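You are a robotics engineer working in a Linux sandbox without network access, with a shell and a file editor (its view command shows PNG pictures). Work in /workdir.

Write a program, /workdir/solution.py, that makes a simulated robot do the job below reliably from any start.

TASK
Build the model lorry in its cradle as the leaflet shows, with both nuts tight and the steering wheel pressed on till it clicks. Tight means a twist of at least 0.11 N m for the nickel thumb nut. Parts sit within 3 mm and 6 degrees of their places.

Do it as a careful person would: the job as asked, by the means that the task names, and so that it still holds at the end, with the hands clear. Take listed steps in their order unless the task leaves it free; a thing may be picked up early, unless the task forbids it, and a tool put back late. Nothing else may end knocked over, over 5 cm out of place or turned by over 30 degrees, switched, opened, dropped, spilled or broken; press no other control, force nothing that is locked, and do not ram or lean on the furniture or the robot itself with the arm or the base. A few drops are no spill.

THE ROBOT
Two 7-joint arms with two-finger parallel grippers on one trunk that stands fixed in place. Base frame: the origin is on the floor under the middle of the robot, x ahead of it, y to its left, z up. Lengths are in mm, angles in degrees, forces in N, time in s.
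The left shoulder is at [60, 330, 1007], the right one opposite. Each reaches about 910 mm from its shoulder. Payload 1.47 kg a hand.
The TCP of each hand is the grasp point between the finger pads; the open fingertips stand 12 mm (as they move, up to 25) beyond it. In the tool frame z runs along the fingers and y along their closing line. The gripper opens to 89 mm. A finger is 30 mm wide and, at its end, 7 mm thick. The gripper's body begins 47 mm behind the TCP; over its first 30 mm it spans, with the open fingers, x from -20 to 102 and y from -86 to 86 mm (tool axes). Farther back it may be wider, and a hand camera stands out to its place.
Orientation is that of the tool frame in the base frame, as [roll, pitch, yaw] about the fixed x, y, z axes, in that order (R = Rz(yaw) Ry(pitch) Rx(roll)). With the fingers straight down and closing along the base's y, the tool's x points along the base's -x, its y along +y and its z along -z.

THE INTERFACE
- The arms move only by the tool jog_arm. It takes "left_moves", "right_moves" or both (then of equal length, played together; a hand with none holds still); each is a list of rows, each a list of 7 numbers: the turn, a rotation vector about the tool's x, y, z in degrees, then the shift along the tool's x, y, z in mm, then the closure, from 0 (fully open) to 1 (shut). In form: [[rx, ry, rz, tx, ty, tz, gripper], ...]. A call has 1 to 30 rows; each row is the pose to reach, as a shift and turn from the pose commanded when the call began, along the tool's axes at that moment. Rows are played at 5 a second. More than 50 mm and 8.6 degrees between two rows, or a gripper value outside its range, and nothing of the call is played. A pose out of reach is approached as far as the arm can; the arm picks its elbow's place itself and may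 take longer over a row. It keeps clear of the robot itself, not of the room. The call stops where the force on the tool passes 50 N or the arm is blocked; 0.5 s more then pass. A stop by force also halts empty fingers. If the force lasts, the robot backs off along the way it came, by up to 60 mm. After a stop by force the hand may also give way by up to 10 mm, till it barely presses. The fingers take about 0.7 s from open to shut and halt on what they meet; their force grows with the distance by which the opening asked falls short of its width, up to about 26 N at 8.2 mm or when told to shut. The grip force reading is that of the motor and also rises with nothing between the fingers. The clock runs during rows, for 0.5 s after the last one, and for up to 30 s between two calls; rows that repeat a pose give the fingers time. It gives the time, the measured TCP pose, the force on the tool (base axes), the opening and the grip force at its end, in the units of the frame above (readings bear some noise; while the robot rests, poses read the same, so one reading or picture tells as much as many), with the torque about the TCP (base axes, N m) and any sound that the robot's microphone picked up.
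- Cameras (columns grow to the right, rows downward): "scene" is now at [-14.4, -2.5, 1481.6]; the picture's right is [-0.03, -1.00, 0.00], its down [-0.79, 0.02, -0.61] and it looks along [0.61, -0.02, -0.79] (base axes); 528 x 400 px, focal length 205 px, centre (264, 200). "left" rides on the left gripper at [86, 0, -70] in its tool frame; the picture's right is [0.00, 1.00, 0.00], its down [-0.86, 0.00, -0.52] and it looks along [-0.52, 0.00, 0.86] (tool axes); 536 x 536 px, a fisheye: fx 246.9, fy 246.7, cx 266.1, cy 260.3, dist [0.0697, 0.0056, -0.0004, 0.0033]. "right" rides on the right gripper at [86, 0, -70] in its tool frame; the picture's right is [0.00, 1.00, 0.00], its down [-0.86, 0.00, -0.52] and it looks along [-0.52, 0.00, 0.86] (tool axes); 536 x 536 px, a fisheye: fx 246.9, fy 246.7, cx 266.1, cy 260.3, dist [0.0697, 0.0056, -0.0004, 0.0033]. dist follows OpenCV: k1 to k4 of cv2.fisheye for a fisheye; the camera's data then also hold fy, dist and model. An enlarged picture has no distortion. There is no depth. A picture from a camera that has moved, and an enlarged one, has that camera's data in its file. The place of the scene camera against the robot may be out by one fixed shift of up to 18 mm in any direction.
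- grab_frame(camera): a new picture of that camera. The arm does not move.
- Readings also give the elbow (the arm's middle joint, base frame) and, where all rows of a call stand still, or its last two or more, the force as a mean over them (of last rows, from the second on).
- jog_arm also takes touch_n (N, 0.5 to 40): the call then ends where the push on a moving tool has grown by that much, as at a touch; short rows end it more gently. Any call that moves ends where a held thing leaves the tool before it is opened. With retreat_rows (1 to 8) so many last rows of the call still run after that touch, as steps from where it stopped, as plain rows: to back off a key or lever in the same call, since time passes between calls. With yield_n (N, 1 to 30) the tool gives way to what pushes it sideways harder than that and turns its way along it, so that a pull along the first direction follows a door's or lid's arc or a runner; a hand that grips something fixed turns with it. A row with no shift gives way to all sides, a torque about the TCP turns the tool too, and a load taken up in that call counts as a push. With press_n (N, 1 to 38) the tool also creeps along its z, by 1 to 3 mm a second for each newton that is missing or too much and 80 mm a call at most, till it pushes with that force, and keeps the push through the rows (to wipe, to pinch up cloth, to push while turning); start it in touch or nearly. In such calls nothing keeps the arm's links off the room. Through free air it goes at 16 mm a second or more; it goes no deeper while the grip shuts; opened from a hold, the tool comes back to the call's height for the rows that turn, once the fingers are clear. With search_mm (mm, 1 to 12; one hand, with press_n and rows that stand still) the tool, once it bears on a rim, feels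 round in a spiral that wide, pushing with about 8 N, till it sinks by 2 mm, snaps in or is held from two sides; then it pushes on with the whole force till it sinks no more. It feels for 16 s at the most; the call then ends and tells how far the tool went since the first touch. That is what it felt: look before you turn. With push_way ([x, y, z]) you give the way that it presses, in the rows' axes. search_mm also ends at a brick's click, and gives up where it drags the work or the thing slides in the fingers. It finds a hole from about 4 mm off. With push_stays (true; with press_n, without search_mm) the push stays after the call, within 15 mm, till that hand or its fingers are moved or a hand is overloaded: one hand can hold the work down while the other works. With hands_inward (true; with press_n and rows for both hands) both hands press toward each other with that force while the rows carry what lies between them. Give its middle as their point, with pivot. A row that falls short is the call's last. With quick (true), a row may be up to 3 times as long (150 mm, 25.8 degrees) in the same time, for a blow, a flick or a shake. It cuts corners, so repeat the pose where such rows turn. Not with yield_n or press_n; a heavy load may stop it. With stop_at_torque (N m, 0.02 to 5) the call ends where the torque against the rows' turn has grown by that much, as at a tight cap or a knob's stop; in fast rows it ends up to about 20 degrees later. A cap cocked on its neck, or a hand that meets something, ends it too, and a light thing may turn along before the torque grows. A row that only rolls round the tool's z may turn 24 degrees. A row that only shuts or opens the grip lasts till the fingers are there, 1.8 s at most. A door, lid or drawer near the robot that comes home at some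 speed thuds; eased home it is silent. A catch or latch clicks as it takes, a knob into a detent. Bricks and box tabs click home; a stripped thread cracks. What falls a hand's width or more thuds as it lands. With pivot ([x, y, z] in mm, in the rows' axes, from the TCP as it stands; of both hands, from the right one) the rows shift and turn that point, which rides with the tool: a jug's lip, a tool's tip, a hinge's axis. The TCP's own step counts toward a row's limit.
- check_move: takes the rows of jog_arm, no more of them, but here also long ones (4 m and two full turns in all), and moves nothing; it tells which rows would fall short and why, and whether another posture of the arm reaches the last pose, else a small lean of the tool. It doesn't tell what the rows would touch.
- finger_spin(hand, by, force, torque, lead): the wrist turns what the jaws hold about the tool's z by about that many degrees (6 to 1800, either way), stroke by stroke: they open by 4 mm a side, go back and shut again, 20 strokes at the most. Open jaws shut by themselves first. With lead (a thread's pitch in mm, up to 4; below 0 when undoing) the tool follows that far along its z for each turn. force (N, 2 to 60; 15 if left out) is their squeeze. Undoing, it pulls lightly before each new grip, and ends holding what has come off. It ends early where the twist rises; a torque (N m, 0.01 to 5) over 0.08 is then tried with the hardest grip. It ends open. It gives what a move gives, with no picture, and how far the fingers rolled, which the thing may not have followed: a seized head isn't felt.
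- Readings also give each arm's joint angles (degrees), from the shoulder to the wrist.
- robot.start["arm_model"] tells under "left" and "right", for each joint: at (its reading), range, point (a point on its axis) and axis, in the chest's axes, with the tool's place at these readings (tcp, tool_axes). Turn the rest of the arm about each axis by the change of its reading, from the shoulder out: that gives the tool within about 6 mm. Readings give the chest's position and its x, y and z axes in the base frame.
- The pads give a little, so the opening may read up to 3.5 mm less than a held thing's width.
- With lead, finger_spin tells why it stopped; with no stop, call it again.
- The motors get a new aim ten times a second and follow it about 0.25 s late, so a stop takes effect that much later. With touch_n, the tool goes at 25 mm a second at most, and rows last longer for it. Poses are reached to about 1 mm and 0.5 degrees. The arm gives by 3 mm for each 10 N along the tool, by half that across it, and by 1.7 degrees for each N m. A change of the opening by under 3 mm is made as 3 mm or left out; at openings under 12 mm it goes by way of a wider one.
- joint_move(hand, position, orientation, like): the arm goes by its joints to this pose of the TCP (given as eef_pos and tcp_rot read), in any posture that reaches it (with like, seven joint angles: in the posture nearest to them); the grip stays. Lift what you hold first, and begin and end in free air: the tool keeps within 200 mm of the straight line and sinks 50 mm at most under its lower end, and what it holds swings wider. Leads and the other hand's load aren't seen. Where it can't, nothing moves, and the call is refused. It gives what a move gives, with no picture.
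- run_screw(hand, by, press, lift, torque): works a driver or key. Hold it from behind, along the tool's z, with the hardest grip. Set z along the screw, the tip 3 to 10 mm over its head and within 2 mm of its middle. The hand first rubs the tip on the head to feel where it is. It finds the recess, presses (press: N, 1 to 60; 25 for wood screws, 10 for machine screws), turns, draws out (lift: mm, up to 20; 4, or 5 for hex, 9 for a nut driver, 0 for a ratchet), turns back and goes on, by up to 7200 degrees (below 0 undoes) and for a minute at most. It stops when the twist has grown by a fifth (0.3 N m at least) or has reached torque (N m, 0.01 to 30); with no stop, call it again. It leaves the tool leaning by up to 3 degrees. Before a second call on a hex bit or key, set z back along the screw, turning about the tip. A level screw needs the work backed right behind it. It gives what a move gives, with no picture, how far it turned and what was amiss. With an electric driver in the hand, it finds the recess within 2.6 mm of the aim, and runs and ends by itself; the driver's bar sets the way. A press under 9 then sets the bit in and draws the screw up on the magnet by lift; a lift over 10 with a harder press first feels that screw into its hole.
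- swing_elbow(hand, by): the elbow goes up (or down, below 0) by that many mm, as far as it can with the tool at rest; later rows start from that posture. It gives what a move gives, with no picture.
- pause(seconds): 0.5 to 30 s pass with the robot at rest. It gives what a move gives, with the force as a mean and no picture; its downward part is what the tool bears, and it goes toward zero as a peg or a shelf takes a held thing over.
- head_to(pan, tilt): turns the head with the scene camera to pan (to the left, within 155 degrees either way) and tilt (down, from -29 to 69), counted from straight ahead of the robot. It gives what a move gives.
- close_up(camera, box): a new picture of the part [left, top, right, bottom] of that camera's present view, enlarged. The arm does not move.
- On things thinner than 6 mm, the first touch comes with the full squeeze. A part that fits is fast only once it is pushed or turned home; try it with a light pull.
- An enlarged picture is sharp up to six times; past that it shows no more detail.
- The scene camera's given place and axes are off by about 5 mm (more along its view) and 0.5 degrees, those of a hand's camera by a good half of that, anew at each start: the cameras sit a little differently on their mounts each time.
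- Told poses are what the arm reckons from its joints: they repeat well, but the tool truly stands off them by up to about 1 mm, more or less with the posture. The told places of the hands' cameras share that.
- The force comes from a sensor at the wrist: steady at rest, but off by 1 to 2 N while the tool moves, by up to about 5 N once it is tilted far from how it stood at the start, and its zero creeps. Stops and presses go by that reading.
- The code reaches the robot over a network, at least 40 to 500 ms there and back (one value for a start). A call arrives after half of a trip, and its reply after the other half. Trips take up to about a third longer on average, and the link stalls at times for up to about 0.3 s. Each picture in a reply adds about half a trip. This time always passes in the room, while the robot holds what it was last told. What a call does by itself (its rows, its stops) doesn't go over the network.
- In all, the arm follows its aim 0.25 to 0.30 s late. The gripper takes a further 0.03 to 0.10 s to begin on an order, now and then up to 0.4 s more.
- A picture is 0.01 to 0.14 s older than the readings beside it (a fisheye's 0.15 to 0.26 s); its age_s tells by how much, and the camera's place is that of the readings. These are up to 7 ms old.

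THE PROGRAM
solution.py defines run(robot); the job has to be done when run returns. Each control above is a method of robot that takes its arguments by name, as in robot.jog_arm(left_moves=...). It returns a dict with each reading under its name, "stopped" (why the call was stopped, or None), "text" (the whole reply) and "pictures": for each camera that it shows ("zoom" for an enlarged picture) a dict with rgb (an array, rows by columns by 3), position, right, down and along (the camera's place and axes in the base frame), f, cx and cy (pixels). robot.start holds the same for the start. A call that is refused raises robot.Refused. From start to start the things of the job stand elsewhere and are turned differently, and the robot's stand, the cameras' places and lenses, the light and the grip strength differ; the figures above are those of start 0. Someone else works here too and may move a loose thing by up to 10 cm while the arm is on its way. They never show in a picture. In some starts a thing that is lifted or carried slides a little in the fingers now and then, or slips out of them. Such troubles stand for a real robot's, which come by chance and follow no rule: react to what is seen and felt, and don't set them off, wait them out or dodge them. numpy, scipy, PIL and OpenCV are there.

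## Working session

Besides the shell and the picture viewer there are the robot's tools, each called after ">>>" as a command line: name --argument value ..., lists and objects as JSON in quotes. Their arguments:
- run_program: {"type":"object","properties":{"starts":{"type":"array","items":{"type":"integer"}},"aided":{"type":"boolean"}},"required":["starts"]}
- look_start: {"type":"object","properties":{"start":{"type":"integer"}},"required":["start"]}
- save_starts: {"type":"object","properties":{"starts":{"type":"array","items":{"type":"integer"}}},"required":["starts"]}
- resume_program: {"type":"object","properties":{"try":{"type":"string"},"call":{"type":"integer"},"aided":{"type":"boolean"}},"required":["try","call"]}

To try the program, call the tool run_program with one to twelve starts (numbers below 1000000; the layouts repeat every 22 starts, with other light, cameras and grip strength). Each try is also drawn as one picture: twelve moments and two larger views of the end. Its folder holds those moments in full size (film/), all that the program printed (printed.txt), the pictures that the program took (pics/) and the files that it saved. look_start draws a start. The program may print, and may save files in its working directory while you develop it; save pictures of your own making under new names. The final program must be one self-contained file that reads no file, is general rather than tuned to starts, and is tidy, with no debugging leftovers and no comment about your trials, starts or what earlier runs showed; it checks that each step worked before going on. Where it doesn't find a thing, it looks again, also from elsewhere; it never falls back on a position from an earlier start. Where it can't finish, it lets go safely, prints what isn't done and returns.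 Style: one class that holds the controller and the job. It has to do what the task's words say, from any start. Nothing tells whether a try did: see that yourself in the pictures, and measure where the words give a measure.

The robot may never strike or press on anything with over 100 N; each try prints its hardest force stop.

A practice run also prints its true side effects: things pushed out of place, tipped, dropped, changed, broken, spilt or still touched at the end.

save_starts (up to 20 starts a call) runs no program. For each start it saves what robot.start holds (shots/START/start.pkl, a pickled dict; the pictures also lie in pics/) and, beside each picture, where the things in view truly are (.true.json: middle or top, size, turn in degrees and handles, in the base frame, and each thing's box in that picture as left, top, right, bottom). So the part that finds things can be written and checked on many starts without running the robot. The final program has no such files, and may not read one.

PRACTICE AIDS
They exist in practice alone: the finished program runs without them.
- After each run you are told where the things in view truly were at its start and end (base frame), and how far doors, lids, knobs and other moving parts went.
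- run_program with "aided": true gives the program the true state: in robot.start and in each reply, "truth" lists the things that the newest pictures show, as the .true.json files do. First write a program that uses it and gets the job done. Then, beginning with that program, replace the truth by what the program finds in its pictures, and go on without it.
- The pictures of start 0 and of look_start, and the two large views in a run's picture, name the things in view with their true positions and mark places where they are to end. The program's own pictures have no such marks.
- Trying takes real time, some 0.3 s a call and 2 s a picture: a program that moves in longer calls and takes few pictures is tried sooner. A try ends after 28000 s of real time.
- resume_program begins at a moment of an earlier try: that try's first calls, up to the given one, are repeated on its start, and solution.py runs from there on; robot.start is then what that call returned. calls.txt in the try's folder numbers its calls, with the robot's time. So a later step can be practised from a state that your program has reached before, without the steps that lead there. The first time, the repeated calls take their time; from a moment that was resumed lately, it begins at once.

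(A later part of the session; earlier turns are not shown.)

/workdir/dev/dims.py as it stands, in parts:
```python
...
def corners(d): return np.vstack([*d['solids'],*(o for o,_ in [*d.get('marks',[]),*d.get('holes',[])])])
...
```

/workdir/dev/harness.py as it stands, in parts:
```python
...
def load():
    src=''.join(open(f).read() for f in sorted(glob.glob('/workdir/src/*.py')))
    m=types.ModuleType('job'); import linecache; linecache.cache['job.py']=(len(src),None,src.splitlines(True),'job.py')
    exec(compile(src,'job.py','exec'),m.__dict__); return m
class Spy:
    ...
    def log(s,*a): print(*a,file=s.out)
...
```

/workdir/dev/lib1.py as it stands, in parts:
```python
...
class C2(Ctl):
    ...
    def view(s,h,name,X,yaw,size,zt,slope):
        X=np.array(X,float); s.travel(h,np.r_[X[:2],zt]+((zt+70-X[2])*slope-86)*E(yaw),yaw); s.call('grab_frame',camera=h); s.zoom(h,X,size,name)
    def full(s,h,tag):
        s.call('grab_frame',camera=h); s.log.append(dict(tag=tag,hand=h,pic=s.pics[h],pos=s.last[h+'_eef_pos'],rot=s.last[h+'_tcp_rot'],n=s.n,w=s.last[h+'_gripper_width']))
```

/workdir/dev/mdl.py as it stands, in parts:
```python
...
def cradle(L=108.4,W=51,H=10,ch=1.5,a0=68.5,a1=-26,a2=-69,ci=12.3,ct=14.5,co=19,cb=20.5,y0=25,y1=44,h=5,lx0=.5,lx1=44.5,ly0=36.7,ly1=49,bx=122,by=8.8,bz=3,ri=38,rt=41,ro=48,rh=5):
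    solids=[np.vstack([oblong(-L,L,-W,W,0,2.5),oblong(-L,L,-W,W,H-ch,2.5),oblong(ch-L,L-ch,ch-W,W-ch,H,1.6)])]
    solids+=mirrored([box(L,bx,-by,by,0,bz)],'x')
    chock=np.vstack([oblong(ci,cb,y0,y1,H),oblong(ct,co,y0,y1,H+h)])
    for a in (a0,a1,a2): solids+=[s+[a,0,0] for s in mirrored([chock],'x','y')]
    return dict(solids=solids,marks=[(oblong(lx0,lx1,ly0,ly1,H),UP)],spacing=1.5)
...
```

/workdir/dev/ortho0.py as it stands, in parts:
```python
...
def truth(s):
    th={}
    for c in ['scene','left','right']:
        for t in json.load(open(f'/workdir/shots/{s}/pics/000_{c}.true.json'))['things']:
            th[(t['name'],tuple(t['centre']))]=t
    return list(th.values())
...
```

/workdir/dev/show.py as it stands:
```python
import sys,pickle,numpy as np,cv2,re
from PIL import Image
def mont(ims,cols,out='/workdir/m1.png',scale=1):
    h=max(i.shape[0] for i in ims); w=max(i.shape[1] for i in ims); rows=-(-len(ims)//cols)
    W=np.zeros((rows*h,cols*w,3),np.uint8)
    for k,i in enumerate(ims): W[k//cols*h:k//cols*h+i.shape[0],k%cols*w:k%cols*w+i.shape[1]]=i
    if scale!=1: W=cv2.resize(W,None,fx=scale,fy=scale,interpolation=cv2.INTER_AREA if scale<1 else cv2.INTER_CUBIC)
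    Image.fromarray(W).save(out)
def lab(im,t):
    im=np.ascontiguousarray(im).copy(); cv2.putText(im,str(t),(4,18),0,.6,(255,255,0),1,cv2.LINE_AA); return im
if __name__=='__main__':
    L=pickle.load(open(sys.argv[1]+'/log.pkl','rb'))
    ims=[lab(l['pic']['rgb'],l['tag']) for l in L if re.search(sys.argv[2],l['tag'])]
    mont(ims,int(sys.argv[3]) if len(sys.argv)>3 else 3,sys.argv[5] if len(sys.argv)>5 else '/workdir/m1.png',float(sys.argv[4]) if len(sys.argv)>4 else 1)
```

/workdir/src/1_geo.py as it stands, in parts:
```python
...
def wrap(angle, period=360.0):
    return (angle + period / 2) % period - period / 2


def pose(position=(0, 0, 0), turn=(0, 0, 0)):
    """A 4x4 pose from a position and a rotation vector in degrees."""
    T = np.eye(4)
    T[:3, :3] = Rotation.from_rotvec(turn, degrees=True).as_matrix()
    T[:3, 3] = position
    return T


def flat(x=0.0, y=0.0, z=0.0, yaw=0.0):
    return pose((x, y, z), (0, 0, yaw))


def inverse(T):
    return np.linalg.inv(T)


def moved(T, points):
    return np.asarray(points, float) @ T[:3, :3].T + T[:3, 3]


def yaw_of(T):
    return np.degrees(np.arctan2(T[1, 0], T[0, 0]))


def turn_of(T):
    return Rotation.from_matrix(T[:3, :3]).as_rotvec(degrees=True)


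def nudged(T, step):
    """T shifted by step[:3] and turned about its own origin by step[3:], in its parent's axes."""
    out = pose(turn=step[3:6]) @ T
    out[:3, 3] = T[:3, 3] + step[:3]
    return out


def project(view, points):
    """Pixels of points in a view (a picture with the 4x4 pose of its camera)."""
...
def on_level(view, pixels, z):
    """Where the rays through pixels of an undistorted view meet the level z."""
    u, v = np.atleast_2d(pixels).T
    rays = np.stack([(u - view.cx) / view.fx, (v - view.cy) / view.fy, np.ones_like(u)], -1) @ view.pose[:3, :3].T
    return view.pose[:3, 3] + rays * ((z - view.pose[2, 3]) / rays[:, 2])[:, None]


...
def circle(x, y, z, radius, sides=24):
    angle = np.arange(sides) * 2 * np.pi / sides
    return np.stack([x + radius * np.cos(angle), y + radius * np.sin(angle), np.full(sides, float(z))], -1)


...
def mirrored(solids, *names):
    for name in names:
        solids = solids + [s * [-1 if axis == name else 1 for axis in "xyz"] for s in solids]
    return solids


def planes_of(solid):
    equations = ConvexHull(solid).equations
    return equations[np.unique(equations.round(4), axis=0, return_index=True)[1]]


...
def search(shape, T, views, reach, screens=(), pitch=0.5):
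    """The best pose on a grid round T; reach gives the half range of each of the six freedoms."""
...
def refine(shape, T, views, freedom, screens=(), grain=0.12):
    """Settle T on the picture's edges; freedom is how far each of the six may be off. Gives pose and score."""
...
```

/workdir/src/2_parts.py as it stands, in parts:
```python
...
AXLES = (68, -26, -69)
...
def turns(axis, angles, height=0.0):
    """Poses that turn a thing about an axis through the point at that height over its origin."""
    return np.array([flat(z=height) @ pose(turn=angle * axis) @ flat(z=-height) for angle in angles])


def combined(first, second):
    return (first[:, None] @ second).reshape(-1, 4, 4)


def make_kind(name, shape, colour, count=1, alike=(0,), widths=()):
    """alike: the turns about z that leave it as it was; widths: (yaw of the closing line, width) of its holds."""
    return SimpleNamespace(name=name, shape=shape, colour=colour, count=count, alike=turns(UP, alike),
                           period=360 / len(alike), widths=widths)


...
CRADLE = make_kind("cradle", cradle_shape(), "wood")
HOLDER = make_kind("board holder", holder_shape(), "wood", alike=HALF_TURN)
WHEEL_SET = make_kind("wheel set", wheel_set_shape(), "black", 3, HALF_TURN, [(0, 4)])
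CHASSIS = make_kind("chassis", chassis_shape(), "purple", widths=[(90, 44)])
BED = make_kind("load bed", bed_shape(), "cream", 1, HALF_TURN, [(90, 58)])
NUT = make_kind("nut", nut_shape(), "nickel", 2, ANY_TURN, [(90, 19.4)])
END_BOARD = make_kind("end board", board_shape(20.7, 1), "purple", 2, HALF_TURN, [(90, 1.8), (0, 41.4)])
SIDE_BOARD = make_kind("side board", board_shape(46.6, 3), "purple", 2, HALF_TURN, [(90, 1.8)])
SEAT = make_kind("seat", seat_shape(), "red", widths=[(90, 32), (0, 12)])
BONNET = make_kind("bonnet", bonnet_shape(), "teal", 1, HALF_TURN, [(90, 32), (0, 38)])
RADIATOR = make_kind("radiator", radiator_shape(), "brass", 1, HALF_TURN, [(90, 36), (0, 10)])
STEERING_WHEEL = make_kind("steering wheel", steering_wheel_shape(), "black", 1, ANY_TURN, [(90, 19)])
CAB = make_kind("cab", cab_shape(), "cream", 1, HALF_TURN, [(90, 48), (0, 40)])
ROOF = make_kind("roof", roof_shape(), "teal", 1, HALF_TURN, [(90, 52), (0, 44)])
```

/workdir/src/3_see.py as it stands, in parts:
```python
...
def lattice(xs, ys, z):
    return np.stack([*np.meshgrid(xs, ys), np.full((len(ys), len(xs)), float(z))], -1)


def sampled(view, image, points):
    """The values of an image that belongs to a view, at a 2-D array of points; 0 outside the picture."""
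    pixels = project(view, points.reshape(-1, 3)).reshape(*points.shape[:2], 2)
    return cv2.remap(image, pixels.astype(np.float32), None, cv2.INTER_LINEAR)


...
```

```bash
cd /workdir; grep -hE "^cal |REF|out of|Trace" runs/010_*/log.txt | cut -c1-200; grep -h calview runs/010_*/log.txt | awk '{printf "%s ",$NF}'; tail -qn1 runs/010_*/log.txt | cut -c1-14 | xargs
```

```text
cal right [  1.22   2.5   -2.78   0.22   0.01   0.03 627.1  -17.5  134.8 ] 739.9 rms [0.13 0.14 0.32]
cal left [  0.63   2.57  -1.17   0.22  -0.23   0.49 626.74 -17.68 134.14] 740.0 rms [0.09 0.1  0.32]
cal right [  3.98  -0.74   2.04  -0.04  -0.71   0.6  432.32  -5.71  89.07] 739.6 rms [0.32 0.21 0.52]
cal left [  2.38   1.15   4.79   0.1    0.45   0.01 432.46  -6.05  89.95] 739.8 rms [0.21 0.11 0.24]
cal right [  1.65  -1.42  -0.39   0.08   0.01  -0.02 590.66 -51.81 134.83] 739.5 rms [0.07 0.07 0.3 ]
cal left [ -0.62   1.1    0.8   -0.1    0.12  -0.22 591.24 -52.29 135.58] 739.6 rms [0.1  0.16 0.28]
cal right [  -1.24    1.51    5.59    0.25   -0.17    0.2   431.44 -304.89   89.75] 739.2 rms [0.25 0.16 0.33]
cal left [   1.27   -0.74    7.4     0.17   -0.23    0.1   432.17 -304.05   89.65] 739.2 rms [0.33 0.11 0.4 ]
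cal right [ -3.14   1.36   3.7    0.26   0.07   0.02 531.8   -5.09  89.89] 739.7 rms [0.07 0.04 0.18]
cal left [  1.69  -1.7    3.17   0.23  -0.11  -0.24 532.11  -5.95  90.17] 739.9 rms [0.1  0.08 0.35]
cal right [  -0.46   -1.85   -0.63   -0.05    0.01   -0.08  432.03 -355.     90.44] 739.7 rms [0.13 0.12 0.27]
cal left [  -0.63   -0.77    3.03    0.31    0.03    0.2   432.75 -355.23   89.89] 739.7 rms [0.22 0.05 0.49]
cal right [  1.55  -0.18   3.79  -0.06   0.31  -0.57 631.22  -3.83  90.7 ] 741.1 rms [0.17 0.18 0.29]
cal left [ -0.87  -2.65   6.99   0.17   0.77  -0.82 633.21  -4.31  91.18] 740.4 rms [0.18 0.4  0.38]
cal left [ -0.97   0.41  -2.79   0.32  -0.11  -0.12 627.45 126.12 135.22] 740.5 rms [0.1  0.07 0.49]
cal right [  2.95  -0.2   -6.19   0.32  -0.08   0.52 626.67 125.72 134.77] 740.5 rms [0.1  0.08 0.41]
0.56 0.59 0.54 0.57 0.53 0.53 0.52 0.53 0.6 0.64 0.56 0.61 0.61 0.63 0.58 0.61 0.62 0.68 0.61 0.65 0.61 0.66 0.64 0.65 0.57 0.64 0.56 0.61 0.62 0.62 0.61 0.64 0.64 0.65 0.6 0.64 0.54 0.57 0.53 0.54 0.62 0.67 0.61 0.65 0.51 0.43 0.5 0.56 0.5 0.55 0.49 0.52 0.55 0.57 0.52 0.53 0.52 0.54 0.52 0.53 0.52 0.62 0.55 0.51 49 53/100 jog_ 49 47/92 jog_a 49 52/118 jog_ 44 44/82 jog_a 49 57/114 jog_ 44 50/89 jog_a 49 56/110 jog_ 46 47/100 jog_
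```

```bash
cd /workdir; cat > dev/col0.py <<'EOF'
import sys; sys.path.insert(0,'/workdir/dev')
import harness,pickle,numpy as np,cv2
from ortho0 import truth
from show import mont,lab
J=harness.load()
K={'wheel set':J.WHEEL_SET,'lorry chassis':J.CHASSIS,'brass radiator':J.RADIATOR,'teal bonnet':J.BONNET,'red seat':J.SEAT,'cream cab':J.CAB,'teal cab roof':J.ROOF,'load bed':J.BED,'side board':J.SIDE_BOARD,'end board':J.END_BOARD,'steering wheel':J.STEERING_WHEEL,'nickel thumb nut':J.NUT}
def things(s): return [(K[t['name']],J.flat(*t['centre'][:2],744 if 'board' in t['name'] else 740,t['yaw']+180)) for t in truth(s) if t['name'] in K]
def sil(sh,T,v):
    m=np.zeros(v.rgb.shape[:2],np.uint8)
    for so in sh.solids: cv2.fillConvexPoly(m,cv2.convexHull(np.round(J.project(v,J.moved(T,so))).astype(np.int32)),1)
    return m
if __name__=='__main__':
  import collections; D=collections.defaultdict(list)
  for s in (5,6,7,12,20,2,15,17):
    views,C=pickle.load(open(f'dev/survey{s}.pkl','rb'))
    for h,f,v in views:
        hsv=cv2.cvtColor(v.rgb,cv2.COLOR_RGB2HSV); g=(hsv[...,0]>50)&(hsv[...,0]<82)&(hsv[...,1]>35)&(hsv[...,2]>40)
        L=np.log(cv2.blur(v.rgb,(3,3)).astype(np.float32)+15); ref=np.median(L[g],0); L-=ref; F=np.stack([L[...,0]-L[...,1],L[...,2]-L[...,1],L.mean(2)],-1)
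        D['ref'].append(np.array([[ref[0]-ref[1],ref[2]-ref[1],ref.mean()]])); D['table'].append(F[cv2.erode(g.astype(np.uint8),np.ones((9,9)))>0][::200])
        for k,T in things(s)+[(J.CRADLE,C)]:
            m=cv2.erode(sil(k.shape,T,v),np.ones((3,3)))>0
            if m.sum()>100: x=F[m]; D[k.name].append(x[np.random.choice(len(x),300)])
  ims=[]
  for k,v in D.items():
    x=np.vstack(v); H=np.histogram2d(x[:,1],x[:,0],bins=(200,260),range=((-1,1),(-1,1.6)))[0]; H=np.log1p(H); H=(H/H.max()*255).astype(np.uint8)
    im=cv2.applyColorMap(H,cv2.COLORMAP_TURBO)[...,::-1].copy(); im[H==0]=0
    for a in range(0,260,20): im[::2,a]=90 if a!=100 else 255
    for a in range(0,200,20): im[a,::2]=90 if a!=100 else 255
    ims.append(lab(im,k)); print(k,np.percentile(x,(10,50,90),axis=0).T.round(2).tolist())
  mont(ims,5,scale=1.2)
EOF
python3 dev/col0.py
```

```text
ref [[-0.25, -0.18, -0.15], [-0.22, -0.19, -0.17], [4.59, 4.76, 4.92]]
table [[-0.02, 0.0, 0.02], [-0.01, 0.0, 0.02], [-0.15, 0.01, 0.12]]
wheel set [[0.12, 0.23, 0.64], [-0.04, 0.12, 0.16], [-1.04, -0.64, 0.0]]
chassis [[0.28, 0.36, 0.45], [0.27, 0.38, 0.51], [-0.47, 0.13, 0.43]]
radiator [[0.15, 0.24, 0.39], [-0.5, -0.33, 0.1], [-0.74, -0.12, 0.7]]
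cab [[0.17, 0.24, 0.27], [-0.12, -0.05, -0.0], [-0.38, -0.01, 0.29]]
roof [[-0.56, -0.43, -0.08], [0.15, 0.17, 0.18], [-0.12, 0.09, 0.46]]
steering wheel [[0.09, 0.18, 0.22], [0.05, 0.12, 0.16], [-0.9, -0.53, 0.03]]
cradle [[0.29, 0.45, 0.51], [-0.34, -0.2, -0.02], [-0.03, 0.33, 0.6]]
bonnet [[-0.62, -0.47, -0.1], [0.08, 0.16, 0.18], [-0.52, -0.05, 0.38]]
load bed [[0.15, 0.22, 0.26], [0.03, 0.09, 0.18], [0.18, 0.68, 0.8]]
side board [[0.33, 0.49, 0.57], [-0.1, -0.01, 0.11], [-0.54, -0.23, 0.38]]
end board [[0.33, 0.47, 0.58], [-0.15, -0.01, 0.27], [-0.53, -0.16, 0.42]]
seat [[0.56, 1.0, 1.35], [-0.03, 0.07, 0.14], [-0.76, -0.26, 0.24]]
nut [[0.1, 0.19, 0.23], [0.07, 0.17, 0.21], [-0.25, 0.57, 0.85]]
```

View /workdir/m1.png

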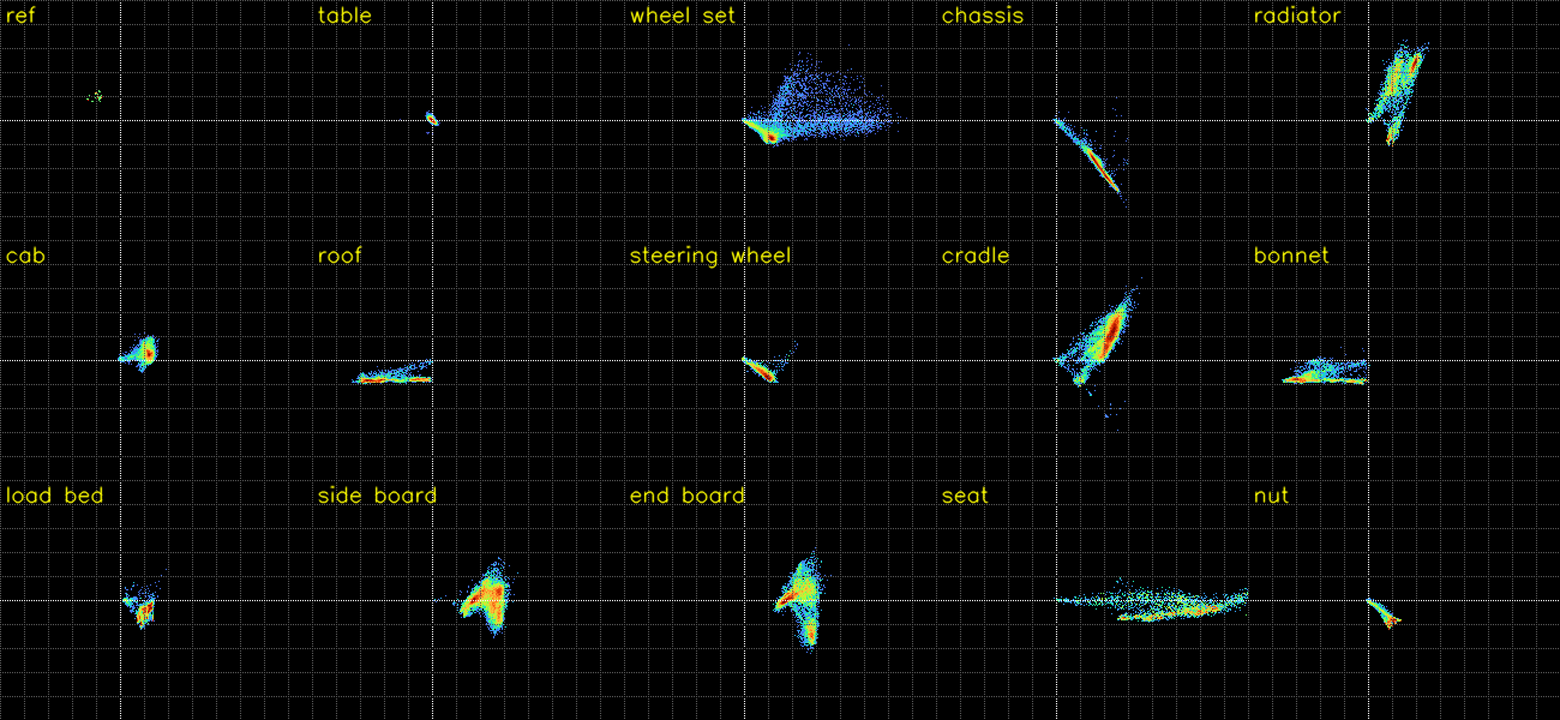

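```bash
cd /workdir; cat >> src/3_see.py <<'EOF'


# Bounds of (red / green, blue / green, brightness), as logarithms of their ratios to the table top's.
COLOURS = {
    "black": ((0.10, 0.03, -3.0), (0.35, 0.25, -0.25)),
    "purple": ((0.26, 0.22, -3.0), (0.70, 0.80, 3.0)),
    "red": ((0.45, -0.10, -3.0), (2.50, 0.25, 3.0)),
    "wood": ((0.30, -0.60, -3.0), (0.70, 0.05, 3.0)),
    "brass": ((0.10, -0.90, -3.0), (0.50, -0.16, 3.0)),
    "cream": ((0.13, -0.17, -0.8), (0.33, 0.22, 3.0)),
    "teal": ((-1.0, 0.07, -3.0), (0.04, 0.26, 3.0)),
    "nickel": ((0.12, 0.07, -0.2), (0.32, 0.27, 3.0)),
}


def disc(diameter):
    return cv2.getStructuringElement(cv2.MORPH_ELLIPSE, (int(diameter) | 1,) * 2)


def tints_of(view):
    """Each pixel's colour against the table top's, and the mask of the bare top."""
    hue, saturation, value = cv2.split(cv2.cvtColor(view.rgb, cv2.COLOR_RGB2HSV))
    green = (hue > 50) & (hue < 82) & (saturation > 30) & (value > 40)
    logs = np.log(cv2.blur(view.rgb.astype(np.float32), (3, 3)) + 15)
    red, middle, blue = cv2.split(logs - np.median(logs[green] if green.any() else logs[0], axis=0))
    tints = cv2.merge([red - middle, blue - middle, (red + middle + blue) / 3])
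    greyness = np.clip(0.77 * tints[..., 0] + 0.64 * tints[..., 1], -0.06, 0.07)
    return tints, np.hypot(tints[..., 0] - 0.77 * greyness, tints[..., 1] - 0.64 * greyness) < 0.06


def silhouette(view, shape, T, corner=(0, 0), size=None):
    """The mask of a shape in a view, or in a window of it."""
    mask = np.zeros(view.rgb.shape[:2] if size is None else size, np.uint8)
    for solid in shape.solids:
        pixels = np.rint((project(view, moved(T, solid)) - corner) * 8).astype(np.int32)
        cv2.fillConvexPoly(mask, cv2.convexHull(pixels), 1, shift=3)
    return mask


def outline_match(view, evidence, shape, T, reach):
    """How well the shape's silhouette fits the evidence, and its pose, shifted by up to `reach` mm to fit best."""
    middle = moved(T, shape.corners.mean(0))
    scale = view.fx / ((middle - view.pose[:3, 3]) @ view.pose[:3, 2])
    pixels, margin, slack = project(view, moved(T, shape.corners)), int(4 * scale) + 1, int(reach * scale)
    corner = pixels.min(0).astype(int) - margin
    size = pixels.max(0).astype(int) + margin - corner + 2
    inside = silhouette(view, shape, T, corner, size[::-1])
    ring = cv2.dilate(inside, disc(2 * margin)) - inside
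    template = inside / max(inside.sum(), 1) - ring / max(ring.sum(), 1)
    window = cv2.warpAffine(evidence, np.c_[np.eye(2), slack - corner], tuple(size + 2 * slack), borderValue=0.25)
    _, score, _, place = cv2.minMaxLoc(cv2.matchTemplate(window, template.astype(np.float32), cv2.TM_CCORR))
    return score, flat(*(on_level(view, project(view, [middle]) + place - slack, middle[2])[0] - middle)) @ T


def sightings(view, kinds, level):
    """All that looks like one of the kinds standing on the table: things with a pose and a score."""
    tints, bare = tints_of(view)
    scale = view.fx / (view.pose[2, 3] - level)
    small = cv2.resize(cv2.medianBlur((~bare).astype(np.uint8), 5), None, fx=0.25, fy=0.25, interpolation=cv2.INTER_NEAREST)
    bulky = cv2.resize(cv2.morphologyEx(small, cv2.MORPH_OPEN, disc(150 * scale / 4)), bare.shape[::-1])
    found = []
    for kind in kinds:
        colour = cv2.inRange(tints, *COLOURS[kind.colour]) // 255
        evidence = (0.5 * colour + 0.5 * ~bare).astype(np.float32)
        seeds = cv2.morphologyEx(cv2.medianBlur(colour, 3) * (1 - bulky), cv2.MORPH_CLOSE, disc(4 * scale))
        _, _, stats, centres = cv2.connectedComponentsWithStats(seeds)
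        extent = np.ptp(kind.shape.corners, axis=0)
        radius = np.hypot(*extent[:2]) / 2
        for area, centre in zip(stats[1:, cv2.CC_STAT_AREA] / scale ** 2, centres[1:]):
            if not 0.05 * extent[0] * extent[1] < area < 40 * radius ** 2:
                continue
            x, y, _ = on_level(view, centre, level + extent[2] / 2)[0]
            yaws = np.arange(0, kind.period, np.clip(300 / radius, 6, 15))
            matches = sorted((outline_match(view, evidence, kind.shape, flat(x, y, level, yaw), radius + 4) for yaw in yaws),
                             key=lambda match: -match[0])
            others = [m for m in matches if abs(wrap(yaw_of(m[1]) - yaw_of(matches[0][1]), kind.period)) > 60]
            for match, T in matches[:1] + others[:1]:
                if match > max(0.35, 0.8 * matches[0][0]):
                    _, T = outline_match(view, evidence, kind.shape, T, 6)
                    T, _ = search(kind.shape, T, [view], (3, 3, 0, 0, 0, 8 * (kind.period > 90)), pitch=0.8)
                    T, score = refine(kind.shape, T, [view], (2, 2, 0, 0, 0, 4), grain=0.4)
                    match, _ = outline_match(view, evidence, kind.shape, T, 0)
                    found.append(SimpleNamespace(kind=kind, pose=T, score=match * (score + 0.3), DEV=(match, score)))
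    return found


def overlap(one, other):
    """The share of the smaller one's footprint that two things have in common."""
    hulls = [cv2.convexHull(moved(thing.pose, thing.kind.shape.corners)[:, :2].astype(np.float32)) for thing in (one, other)]
    return cv2.intersectConvexConvex(*hulls)[0] / min(map(cv2.contourArea, hulls))
EOF
cat > dev/det0.py <<'EOF'
from col0 import *
import time,collections
KINDS=[J.HOLDER,J.WHEEL_SET,J.CHASSIS,J.BED,J.NUT,J.SEAT,J.BONNET,J.RADIATOR,J.STEERING_WHEEL,J.CAB,J.ROOF]
for s in map(int,sys.argv[1:]):
    views,C=pickle.load(open(f'dev/survey{s}.pkl','rb')); t=time.time()
    F=[x for h,f,v in views for x in J.sightings(v,KINDS,C[2,3])]; t=time.time()-t
    TH=things(s); keep=[J.SimpleNamespace(kind=J.CRADLE,pose=C)]; out=[]; rest=[]
    for x in sorted(F,key=lambda x:-x.score):
        if any(J.overlap(x,k)>.3 for k in keep): continue
        if sum(k.kind is x.kind for k in keep)>=x.kind.count: rest.append('%s %.2f(%.2f,%.2f)'%(x.kind.name[:5],x.score,*x.DEV)); continue
        keep.append(x); c=[(np.linalg.norm((T-x.pose)[:2,3]),J.wrap(J.yaw_of(T)-J.yaw_of(x.pose),x.kind.period)) for k,T in TH if k is x.kind]
        e=min(c) if c else (0,0)
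        out.append('%s %.2f'%(x.kind.name[:5],x.score)+(' ERR %.0f %.0f'%e if e[0]>3 or (abs(e[1])>3 and x.kind.period>90) else ''))
    print(s,'%.1fs'%t,len(keep),', '.join(out),'| REST',rest[:4])
EOF
python3 dev/det0.py 5 6 7 12 20 2 15 17
```

```text
5 9.9s 15 load  1.11, chass 0.97, nut 0.96 ERR 249 0, roof 0.96, bonne 0.95, nut 0.94, cab 0.82, board 0.72, seat 0.71, wheel 0.71, wheel 0.70, wheel 0.66, radia 0.60, steer 0.58 | REST ['load  0.32(0.51,0.33)', 'load  0.32(0.45,0.40)', 'load  0.31(0.46,0.36)', 'load  0.30(0.41,0.44)']
6 11.4s 15 nut 1.03, nut 0.93 ERR 266 1, seat 0.87, bonne 0.87, chass 0.85, radia 0.83 ERR 3 -1, load  0.83, steer 0.76, cab 0.71, roof 0.70, wheel 0.68, board 0.65, wheel 0.63, wheel 0.56 | REST ['load  0.39(0.53,0.43)', 'nut 0.37(0.51,0.42)', 'load  0.30(0.44,0.37)', 'load  0.29(0.46,0.33)']
7 17.1s 15 load  0.99, nut 0.97 ERR 124 2, chass 0.94, bonne 0.91, radia 0.90, roof 0.84, nut 0.78, cab 0.77, seat 0.76, steer 0.72, wheel 0.62, board 0.61, wheel 0.61, wheel 0.61 | REST ['radia 0.40(0.40,0.70)', 'nut 0.38(0.52,0.44)', 'nut 0.35(0.45,0.48)', 'seat 0.32(0.45,0.40)']
12 14.9s 15 nut 1.03 ERR 166 7, nut 1.03, chass 0.94, bonne 0.92, seat 0.90 ERR 5 0, load  0.86, roof 0.84, steer 0.81, cab 0.67, board 0.66, wheel 0.63, wheel 0.62, wheel 0.62, radia 0.49 | REST ['nut 0.50(0.56,0.59)', 'seat 0.31(0.50,0.31)', 'load  0.30(0.45,0.36)', 'load  0.30(0.46,0.35)']
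20 13.4s 15 nut 1.12 ERR 343 3, load  1.04, chass 1.01, nut 1.00, radia 0.97, bonne 0.97, steer 0.86, seat 0.82, roof 0.80, board 0.76, wheel 0.66, wheel 0.65, cab 0.63, wheel 0.63 | REST ['nut 0.38(0.53,0.41)', 'load  0.31(0.51,0.30)', 'load  0.30(0.43,0.39)', 'load  0.24(0.41,0.29)']
2 12.8s 15 radia 1.00, bonne 0.99, load  0.98, nut 0.96 ERR 228 0, roof 0.90, nut 0.89, cab 0.87, chass 0.83, seat 0.80, board 0.66, wheel 0.65, wheel 0.63, steer 0.60, wheel 0.55 | REST ['load  0.33(0.47,0.41)', 'load  0.33(0.50,0.36)', 'seat 0.31(0.48,0.35)', 'seat 0.30(0.46,0.34)']
15 13.0s 15 nut 1.11, nut 1.10 ERR 173 -2, radia 0.98, load  0.97, bonne 0.97, roof 0.95, chass 0.94, seat 0.89, steer 0.88, cab 0.87, board 0.73, wheel 0.68, wheel 0.65, wheel 0.61 | REST ['nut 0.36(0.49,0.44)', 'steer 0.34(0.43,0.48)', 'load  0.33(0.47,0.41)', 'load  0.33(0.43,0.46)']
17 13.5s 15 nut 1.16, load  1.08, bonne 0.98, seat 0.98, roof 0.97, cab 0.95, chass 0.94, steer 0.84, nut 0.83 ERR 146 2, radia 0.77, wheel 0.68, wheel 0.68, board 0.68, wheel 0.45 | REST ['load  0.32(0.47,0.37)', 'load  0.31(0.44,0.41)', 'seat 0.31(0.44,0.41)', 'load  0.31(0.45,0.38)']
```

```bash
cd /workdir
cat >> src/3_see.py <<'EOF'


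def lay_of_the_table(views, things, middle, cell=8):
    """Points that bound whatever stands on the table besides the things, and points well inside its free top."""
    xs, ys = (np.arange(-700, 701, cell) + middle[i] for i in (0, 1))
    masks = []
    for view in views:
        known = sum(silhouette(view, thing.kind.shape, thing.pose) for thing in things)
        bare = cv2.morphologyEx(tints_of(view)[1].astype(np.uint8), cv2.MORPH_OPEN, disc(7))
        masks.append(255 * (bare | cv2.dilate(np.minimum(known, 1), disc(11 if view.dist is None else 5))))

    def open_at(z):
        return np.any([sampled(view, mask, lattice(xs, ys, z)) > 250 for view, mask in zip(views, masks)], axis=0)

    ground = open_at(middle[2])
    _, labels = cv2.connectedComponents(cv2.morphologyEx(ground.astype(np.uint8), cv2.MORPH_OPEN, disc(3)))
    main = np.argwhere(labels == np.bincount(labels[labels > 0]).argmax())[:, ::-1]
    table = cv2.fillConvexPoly(np.zeros(ground.shape, np.uint8), cv2.convexHull(main.astype(np.int32)), 1)
    standing = cv2.morphologyEx(cv2.erode(table, disc(5)) * ~ground, cv2.MORPH_OPEN, disc(3))
    free = lattice(xs, ys, middle[2])[cv2.erode(table * (1 - standing), disc(11)) > 0]
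    points = [np.zeros((0, 3))]
    for z in middle[2] + np.arange(cell, 330, cell):
        above = standing * ~open_at(z)
        outer = cv2.dilate(standing, disc(3)) > cv2.erode(above, disc(3))
        points.append(lattice(xs, ys, z)[outer])
        standing = above
    return np.vstack(points), free
EOF
cat > src/4_plan.py <<'EOF'


# ---------------------------------------------------------------- hands and holds

HANDS = ("left", "right")
FULL_OPENING = 89.0


def tool_pose(position, yaw, lean=0.0, side=0.0):
    """The tool pointing down with its camera side towards yaw; lean swings the fingertips that way."""
    T = flat(*position)
    T[:3, :3] = Rotation.from_euler("xyz", (180 + side, -lean, yaw), degrees=True).as_matrix()
    return T


def angles_of(tool):
    roll, pitch, yaw = Rotation.from_matrix(tool[:3, :3]).as_euler("xyz", degrees=True)
    return np.array([yaw, -pitch, wrap(roll - 180)])


def heading(vector):
    return np.degrees(np.arctan2(vector[..., 1], vector[..., 0]))


def gap_between(one, other):
    """The distance and the angle between two poses."""
    return np.linalg.norm(one[:3, 3] - other[:3, 3]), np.linalg.norm(turn_of(one @ inverse(other)))


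def between(start, end, step=45.0, turn=8.0):
    """Poses along the straight way from start to end, no farther apart than step and turn."""
    shift, spin = end[:3, 3] - start[:3, 3], turn_of(end @ inverse(start))
    count = int(max(np.linalg.norm(shift) / step, np.linalg.norm(spin) / turn)) + 1
    return [nudged(start, np.r_[shift, spin] * i / count) for i in range(1, count + 1)]


def stretch_of(shoulder, tools):
    """How far the wrist is from the shoulder for tool poses; the straight arm gives 649."""
    offset = tools[..., :3, 3] - 247 * tools[..., :3, 2] - shoulder
    along = (offset * tools[..., :3, 2]).sum(-1)
    return np.hypot(along, np.sqrt((offset ** 2).sum(-1) - along ** 2) - 76)


def strain_of(shoulder, tools):
    """How awkward tool poses are for an arm; infinite where it cannot take them and lift from them."""
    stretch = np.maximum(stretch_of(shoulder, tools), stretch_of(shoulder - 45 * UP, tools))
    wrist = tools[..., :3, 3] - 247 * tools[..., :3, 2] - shoulder
    near = np.minimum(*(np.linalg.norm(v[..., :2], axis=-1) for v in (wrist, tools[..., :3, 3] - shoulder)))
    roll = abs(wrap(heading(tools[..., :3, 0]) - heading(wrist)))
    tilt = np.degrees(np.arccos(np.clip(-tools[..., 2, 2], -1, 1)))
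    strain = tilt / 12 + (np.maximum(stretch - 600, 0) + np.maximum(roll - 115, 0) + np.maximum(280 - near, 0) / 2) / 25
    return np.where((stretch < 642) & (near > 210) & (roll < 160) & (tilt < 76), strain, np.inf)


def tip_of(opening):
    """How far the fingertips stand beyond the TCP."""
    return np.interp(opening, (0, 8, 22, 36, 49, 62, 75, 89), (24.5, 25.4, 25.4, 24.7, 23.3, 21, 17.4, 12))


def opening_for(width):
    return max(width + 8, 13)


def hand_boxes(inner, outer):
    """Boxes (x0, x1, y0, y1, z0, z1) round the hand's half on +y, for jaws between two openings. Fingers first."""
    tip = tip_of(inner)
    fingers = [(-15, 15, inner / 2, outer / 2 + thick, tip_of(outer) - high, tip - low)
               for low, high, thick in ((0, 17, 7), (17, 39, 11.5), (39, 50, 16), (50, 60, 30))]
    return np.array([*fingers, (-22, 22, 0, 68 + 0.23 * outer, -115, tip - 60), (-24, 108, 0, 28, -120, -44),
                     (-46, 46, 0, 55, -170, -70), (-55, 55, 0, 55, -310, -170)])


def clearance(tool, boxes, cloud):
    """The distance from the hand's boxes to the nearest of the points, up to 20."""
    local = (cloud - tool[:3, 3]) @ tool[:3, :3]
    local[:, 1] = abs(local[:, 1])
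    low, high = boxes[:, ::2], boxes[:, 1::2]
    local = local[((local > low.min(0) - 20) & (local < high.max(0) + 20)).all(1), None]
    gaps = np.maximum(np.maximum(low - local, local - high), 0)
    return np.sqrt((gaps ** 2).sum(2).min(initial=400))


def lowest_of(tools, boxes):
    """The height of the boxes' lowest corner for tool poses."""
    corners = np.vstack([box(x0, x1, -y1, y1, z0, z1) for x0, x1, _, y1, z0, z1 in boxes])
    return (tools[..., 2, :3] @ corners.T).min(-1) + tools[..., 2, 3]


def thinned(cloud, middle):
    """Fewer points, the more so the farther they are from the middle; the highest of each cell stays."""
    cloud = cloud[np.argsort(-cloud[:, 2])]
    cell = 2.0 ** np.searchsorted((45, 70, 130), np.linalg.norm(cloud[:, :2] - middle[:2], axis=1))
    keys = np.floor(cloud / cell[:, None] / (1.3, 1.3, 3)) @ (1, 4096, 4096 ** 2) + cell * 4096 ** 3
    return cloud[np.unique(keys, return_index=True)[1]]


def holds_of(kind, yaw, width):
    """Tool poses in the thing's frame that pinch it across a width, and how poor a hold each of them is."""
    cloud, across = kind.shape.cloud, flat(yaw=yaw)[:3, 0]
    face = cloud[abs(cloud @ across - width / 2) < 0.35]
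    face = face[np.unique(np.round(face / 2), axis=0, return_index=True)[1]]
    poses, costs = [], []
    for camera_side, lean in itertools.product((yaw - 90, yaw + 90), range(-180, 180, 10)):
        T = tool_pose((0, 0, 0), camera_side, lean)
        spots, middle = face @ T[:3, [0, 2]], kind.middle @ T[:3, [0, 2]]
        tips = lattice(middle[0] + np.arange(-30, 31, 2), np.arange(spots[:, 1].min() + 2, spots[:, 1].max() + 7), 0)
        tips = tips.reshape(-1, 3)[:, :2]
        depth, aside = tips[:, 1:] - spots[:, 1], tips[:, :1] - spots[:, 0]
        inset = np.minimum(np.minimum(depth, 35 - depth), 15 - abs(aside))
        good = inset.max(1) > 2
        tips, inset = tips[good], inset[good]
        share = (inset > 0) / (inset > 0).sum(1, keepdims=True)
        centre = share @ spots
        spread = np.sqrt(np.maximum(share @ (spots ** 2).sum(1) - (centre ** 2).sum(1), 0))
        lever = abs((centre - middle) @ (flat(yaw=camera_side)[:3, 0] @ T[:3, [0, 2]]))
        costs.append(0.6 * np.maximum(7 - inset.max(1), 0) + lever / 12 + 6 / (1 + spread)
                     + abs(tips[:, 0] - centre[:, 0]) / 15 + np.maximum(tips[:, 1] - centre[:, 1] - 10, 0) / 30)
        poses.append(np.repeat([T], len(tips), axis=0))
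        poses[-1][:, :3, 3] = (tips - (0, tip_of(width))) @ T[:3, [0, 2]].T
    return np.concatenate(poses), np.concatenate(costs)


def cheapest(tools, strains, boxes, cloud, level):
    """Of tool poses, the one with the least strain and crowding: its cost and its index."""
    best = (np.inf, None)
    for index in np.argsort(strains):
        if strains[index] >= best[0]:
            break
        room = min(clearance(tools[index], boxes, cloud), 3 * (lowest_of(tools[index], boxes) - level) - 1.5)
        if room > 1.4:
            best = min(best, (strains[index] + max(6 / room - 0.5, 0), index), key=lambda option: option[0])
    return best
EOF
python3 - <<'EOF'
s=open('/workdir/src/2_parts.py').read()
s=s.replace('''period=360 / len(alike), widths=widths)''','''period=360 / len(alike), widths=widths, holds=None,
                           middle=np.array([0, 0, np.mean([shape.solids[0][:, 2].min(), shape.solids[0][:, 2].max()])]))''')
s+='''WHEEL_SET.alike = combined(WHEEL_SET.alike, turns(LEFT, (0, -15, 15, -30, 30), 19))
LOOSE = (HOLDER, WHEEL_SET, CHASSIS, BED, NUT, SEAT, BONNET, RADIATOR, STEERING_WHEEL, CAB, ROOF)
BOARDS_IN_HOLDER = ((SIDE_BOARD, -54), (SIDE_BOARD, -18), (END_BOARD, 18), (END_BOARD, 54))


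def make_step(kind, guides, seats, entry):
    """seats: its places in the frame of the first guide; entry: how far above them it starts to engage."""
    return SimpleNamespace(kind=kind, guides=guides, seats=seats, entry=entry)


FRONT = (CHASSIS, BED, SEAT, BONNET, RADIATOR, STEERING_WHEEL)
LEAFLET = (
    make_step(WHEEL_SET, (CRADLE,), [flat(x, 0, 10) for x in AXLES], 7),
    make_step(CHASSIS, (CRADLE, WHEEL_SET), [flat(0, 0, 22)], 10),
    make_step(BED, FRONT, [flat(-48, 0, 23)], 19),
    make_step(NUT, (BED,), [flat(x, 0, 10) for x in (-26, 26)], 9),
    make_step(END_BOARD, (BED,), [flat(x, 0, 10, 90) for x in (-52.15, 52.15)], 16),
    make_step(SIDE_BOARD, (BED,), [flat(0, y, 10) for y in (-26.2, 26.2)], 16),
    make_step(SEAT, FRONT, [flat(19, 0, 23)], 9),
    make_step(BONNET, FRONT, [flat(70, 0, 23)], 9),
    make_step(RADIATOR, FRONT, [flat(95, 0, 23)], 31),
    make_step(STEERING_WHEEL, FRONT, [flat(38, 0, 45)], 9),
    make_step(CAB, FRONT, [flat(29.9, 0, 17)], 31),
    make_step(ROOF, (CAB,), [flat(0, 0, 50)], 8),
)
'''
open('/workdir/src/2_parts.py','w').write(s)
EOF
cat > src/5_class.py <<'EOF'


def view_of(picture):
    T = flat(*picture["position"])
    T[:3, :3] = Rotation.from_matrix(np.array([picture[name] for name in ("right", "down", "along")]).T).as_matrix()
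    return SimpleNamespace(rgb=picture["rgb"], pose=T, fx=picture["f"], fy=picture.get("fy", picture["f"]),
                           cx=picture["cx"], cy=picture["cy"], dist=picture.get("dist"))


# ---------------------------------------------------------------- the controller and the job

class LorryBuilder:
    def __init__(self, robot):
        self.robot = robot
        self.readings = dict(robot.start)
        self.shoulder = {hand: np.add(robot.start["chest position"], robot.start["arm_model"][hand]["point"][0])
                         for hand in HANDS}
        self.lens = {hand: view_of(robot.start["pictures"][hand]) for hand in HANDS}
        self.mount = {hand: inverse(self.tool(hand)) @ self.lens[hand].pose for hand in HANDS}
        self.mount_error = {hand: np.eye(4) for hand in HANDS}
        self.opening = {hand: FULL_OPENING for hand in HANDS}
        self.busy_hand = None
        self.held = None
        self.cradle = None
        self.things = []
        self.others = self.free_top = np.zeros((0, 3))

    # ------------------------------------------------------------ talking to the robot

    def call(self, name, **arguments):
        reply = getattr(self.robot, name)(**arguments)
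        self.readings.update(reply)
        return reply

    def tool(self, hand):
        T = flat(*self.readings[hand + "_eef_pos"])
        T[:3, :3] = Rotation.from_euler("xyz", self.readings[hand + "_tcp_rot"], degrees=True).as_matrix()
        return T

    def width(self, hand):
        return self.readings[hand + "_gripper_width"]

    def play(self, hand, poses, opening=None, **options):
        """Go through the poses; tells whether the hand got to the last one."""
        if opening is not None:
            self.opening[hand] = opening
        closure = float(np.clip(1 - self.opening[hand] / FULL_OPENING, 0, 1))
        for first in range(0, len(poses), 30):
            steps = inverse(self.tool(hand)) @ np.array(poses[first:first + 30])
            rows = [[*map(float, turn_of(step)), *map(float, step[:3, 3]), closure] for step in steps]
            reply = self.call("jog_arm", **{hand + "_moves": rows}, **options)
            if reply["stopped"] or any("out of reach" in key for key in reply):
                return False
        return True

    def follow(self, hand, stations, opening=None, step=45.0, **options):
        """Go from station to station in straight lines."""
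        stations = [self.tool(hand), *stations]
        poses = [T for start, end in zip(stations, stations[1:]) for T in between(start, end, step)]
        return self.play(hand, poses, opening, **options)

    def set_jaws(self, hand, opening):
        self.play(hand, [self.tool(hand)] * 2, opening)

    def picture(self, hand, point=None, size=None):
        """A picture by the hand's camera: all of it, or `size` mm across round a point."""
        if point is None:
            view = view_of(self.call("grab_frame", camera=hand)["pictures"][hand])
        else:
            lens = SimpleNamespace(**{**vars(self.lens[hand]), "pose": self.tool(hand) @ self.mount[hand]})
            half = np.arctan2(size / 2, np.linalg.norm(point - lens.pose[:3, 3])) * lens.fx
            middle = np.clip(project(lens, [point])[0], half + 45, np.array(lens.rgb.shape[1::-1]) - half - 45)
            corners = [int(round(value)) for value in (*(middle - half), *(middle + half))]
            view = view_of(self.call("close_up", camera=hand, box=corners)["pictures"]["zoom"])
        view.tool = view.pose @ inverse(self.mount[hand])
        view.pose = view.pose @ self.mount_error[hand]
        view.screens = [(hand_screen(self.width(hand)), view.tool)]
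        return view

    # ------------------------------------------------------------ moving about

    @property
    def level(self):
        return self.cradle.pose[2, 3]

    def bearing(self, hand, point):
        return heading(point - self.shoulder[hand])

    def cloud(self, without=None):
        """Points on all known things but one."""
        return np.vstack([moved(thing.pose, thing.kind.shape.cloud) for thing in self.things if thing is not without])

    def within_reach(self, hand, tool):
        """The pose, drawn towards or pushed away from the shoulder as far as the arm needs."""
        outward = flat(yaw=self.bearing(hand, tool[:3, 3]))[:3, 0]
        while stretch_of(self.shoulder[hand], tool) > 642 and (tool[:3, 3] - self.shoulder[hand]) @ outward > 300:
            tool = flat(*-3 * outward) @ tool
        while (tool[:3, 3] - 247 * tool[:3, 2] - self.shoulder[hand]) @ outward < 200:
            tool = flat(*3 * outward) @ tool
        return tool

    def sweep(self, hand, start, end):
        """Poses from start to end that keep the wrist away from the end of its roll."""
        roll = self.readings[hand + "_joint angles"][6] * (1 if hand == "left" else -1)
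        first, last = angles_of(start), angles_of(end)
        roll += self.bearing(hand, start[:3, 3])
        first[0] = roll + wrap(first[0] - roll)
        last[0] = self.bearing(hand, end[:3, 3]) + wrap(last[0] - self.bearing(hand, end[:3, 3]))
        shift = end[:3, 3] - start[:3, 3]
        count = int(max(np.linalg.norm(shift) / 42, np.linalg.norm(last - first) / 7.5)) + 1
        return [tool_pose(start[:3, 3] + shift * s, *(first + (last - first) * s)) for s in np.linspace(0, 1, count + 1)]

    def bulk(self, hand, opening):
        """The boxes of the hand and of what it holds."""
        if self.held is None:
            return hand_boxes(*sorted((self.width(hand), opening)))
        corners = moved(inverse(self.held.grip), self.held.kind.shape.corners)
        (x0, y0, z0), (x1, y1, z1) = corners.min(0), corners.max(0)
        return np.vstack([hand_boxes(self.width(hand), self.width(hand)), (x0, x1, 0, max(-y0, y1), z0, z1)])

    def travel(self, hand, goal, opening=None, descend=True):
        """Go up, across over the things and round whatever is tall, and down to the goal (or stay above it)."""
        if self.busy_hand not in (None, hand):
            self.park(self.busy_hand)
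        self.busy_hand = hand
        boxes = self.bulk(hand, self.opening[hand] if opening is None else opening)
        way, cloud = self.sweep(hand, self.tool(hand), goal), thinned(self.cloud(self.held), np.full(3, 1e4))
        height = min(way[0][2, 3], goal[2, 3])
        while True:
            raised = [self.within_reach(hand, flat(z=max(height - T[2, 3], 0)) @ T) for T in way]
            if all(clearance(T, boxes, cloud) > 12 and lowest_of(T, boxes) > self.level + 12 for T in raised):
                break
            height += 6
        pulls = np.zeros(len(raised))
        aways = [0.4 * UP - flat(yaw=self.bearing(hand, T[:3, 3]))[:3, 0] for T in raised]
        for i in range(1, len(raised) - 1):
            while clearance(flat(*pulls[i] * aways[i]) @ raised[i], boxes, self.others) < 15 and pulls[i] < 300:
                pulls[i] += 10
        pulls[1:-1] = np.maximum(pulls[1:-1], np.maximum(pulls[2:], pulls[:-2]) - 15)
        stations = [flat(*pull * away) @ T for pull, away, T in zip(pulls, aways, raised)]
        straight_up = [flat(z=min(raised[0][2, 3] - way[0][2, 3], 45)) @ way[0]]
        straight_down = [flat(z=min(raised[-1][2, 3] - goal[2, 3], 45)) @ goal]
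        if not self.follow(hand, straight_up) or not self.follow(hand, stations + straight_down + [goal] * descend, opening):
            raise Setback("the %s arm was stopped on its way" % hand)

    def park(self, hand):
        bearing = 20 if hand == "left" else -60
        place = self.shoulder[hand] + flat(yaw=bearing)[:3, 0] * 300
        self.travel(hand, tool_pose((*place[:2], self.level + 360), bearing))
        self.busy_hand = None
EOF
python3 - <<'EOF'
s=open('/workdir/src/4_plan.py').read()
s=s.replace('''def clearance(''','''def hand_screen(opening):
    """The parts of the hand that can hide things from its camera."""
    solids = mirrored([box(*bounds) for bounds in hand_boxes(opening + 0.4, opening + 0.4)[:4]], "y")
    solids += [box(-16, 16, -80, 80, -70, tip_of(opening) - 60), box(-38, 38, -50, 50, -120, -47)]
    return SimpleNamespace(solids=solids, planes=[planes_of(solid) for solid in solids])


def clearance(''')
open('/workdir/src/4_plan.py','w').write(s)
EOF
cat > dev/obs0.py <<'EOF'
from col0 import *
import time
ims=[]
for s in map(int,sys.argv[1:]):
    views,C=pickle.load(open(f'dev/survey{s}.pkl','rb'))
    F=[x for h,f,v in views for x in J.sightings(v,J.LOOSE,C[2,3])]; keep=[J.SimpleNamespace(kind=J.CRADLE,pose=C)]
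    for x in sorted(F,key=lambda x:-x.score):
        if not any(J.overlap(x,k)>.3 for k in keep) and sum(k.kind is x.kind for k in keep)<x.kind.count: keep.append(x)
    keep+=[J.SimpleNamespace(kind=k,pose=T) for k,T in things(s) if 'board' in k.name]
    t=time.time(); O,free=J.lay_of_the_table([v for h,f,z in views for v in(f,z)],keep,C[:3,3]); print(s,len(O),len(free),time.time()-t)
    pickle.dump(([(k.kind.name,k.pose) for k in keep],O,free),open(f'dev/world{s}.pkl','wb'))
    im=np.zeros((450,650,3),np.uint8); Ci=J.inverse(C)
    def px(P): q=J.moved(Ci,P); return np.c_[300-q[:,0]/2,260+q[:,1]/2].astype(int)
    for u in px(free): cv2.circle(im,tuple(u),1,(0,90,0),-1)
    for u,z in zip(px(O),O[:,2]-740): cv2.circle(im,tuple(u),2,(int(min(255,60+z)),60,int(max(0,255-z))),-1)
    for k in keep:
        for u in px(J.moved(k.pose,k.kind.shape.points[::5])): cv2.circle(im,tuple(u),0,(255,255,255),-1)
    ims.append(lab(im,s))
mont(ims,3,scale=.8)
EOF
(python3 dev/obs0.py 2 15 17 20 >/dev/null &  python3 dev/obs0.py 5 6 7 12 20 17; wait)
```

```text
5 32543 4838 0.636174201965332
6 27513 4917 0.8280620574951172
7 26692 4897 0.6402339935302734
12 27836 4702 0.5810489654541016
20 20404 4839 0.5716848373413086
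17 23857 5091 0.6313180923461914
```

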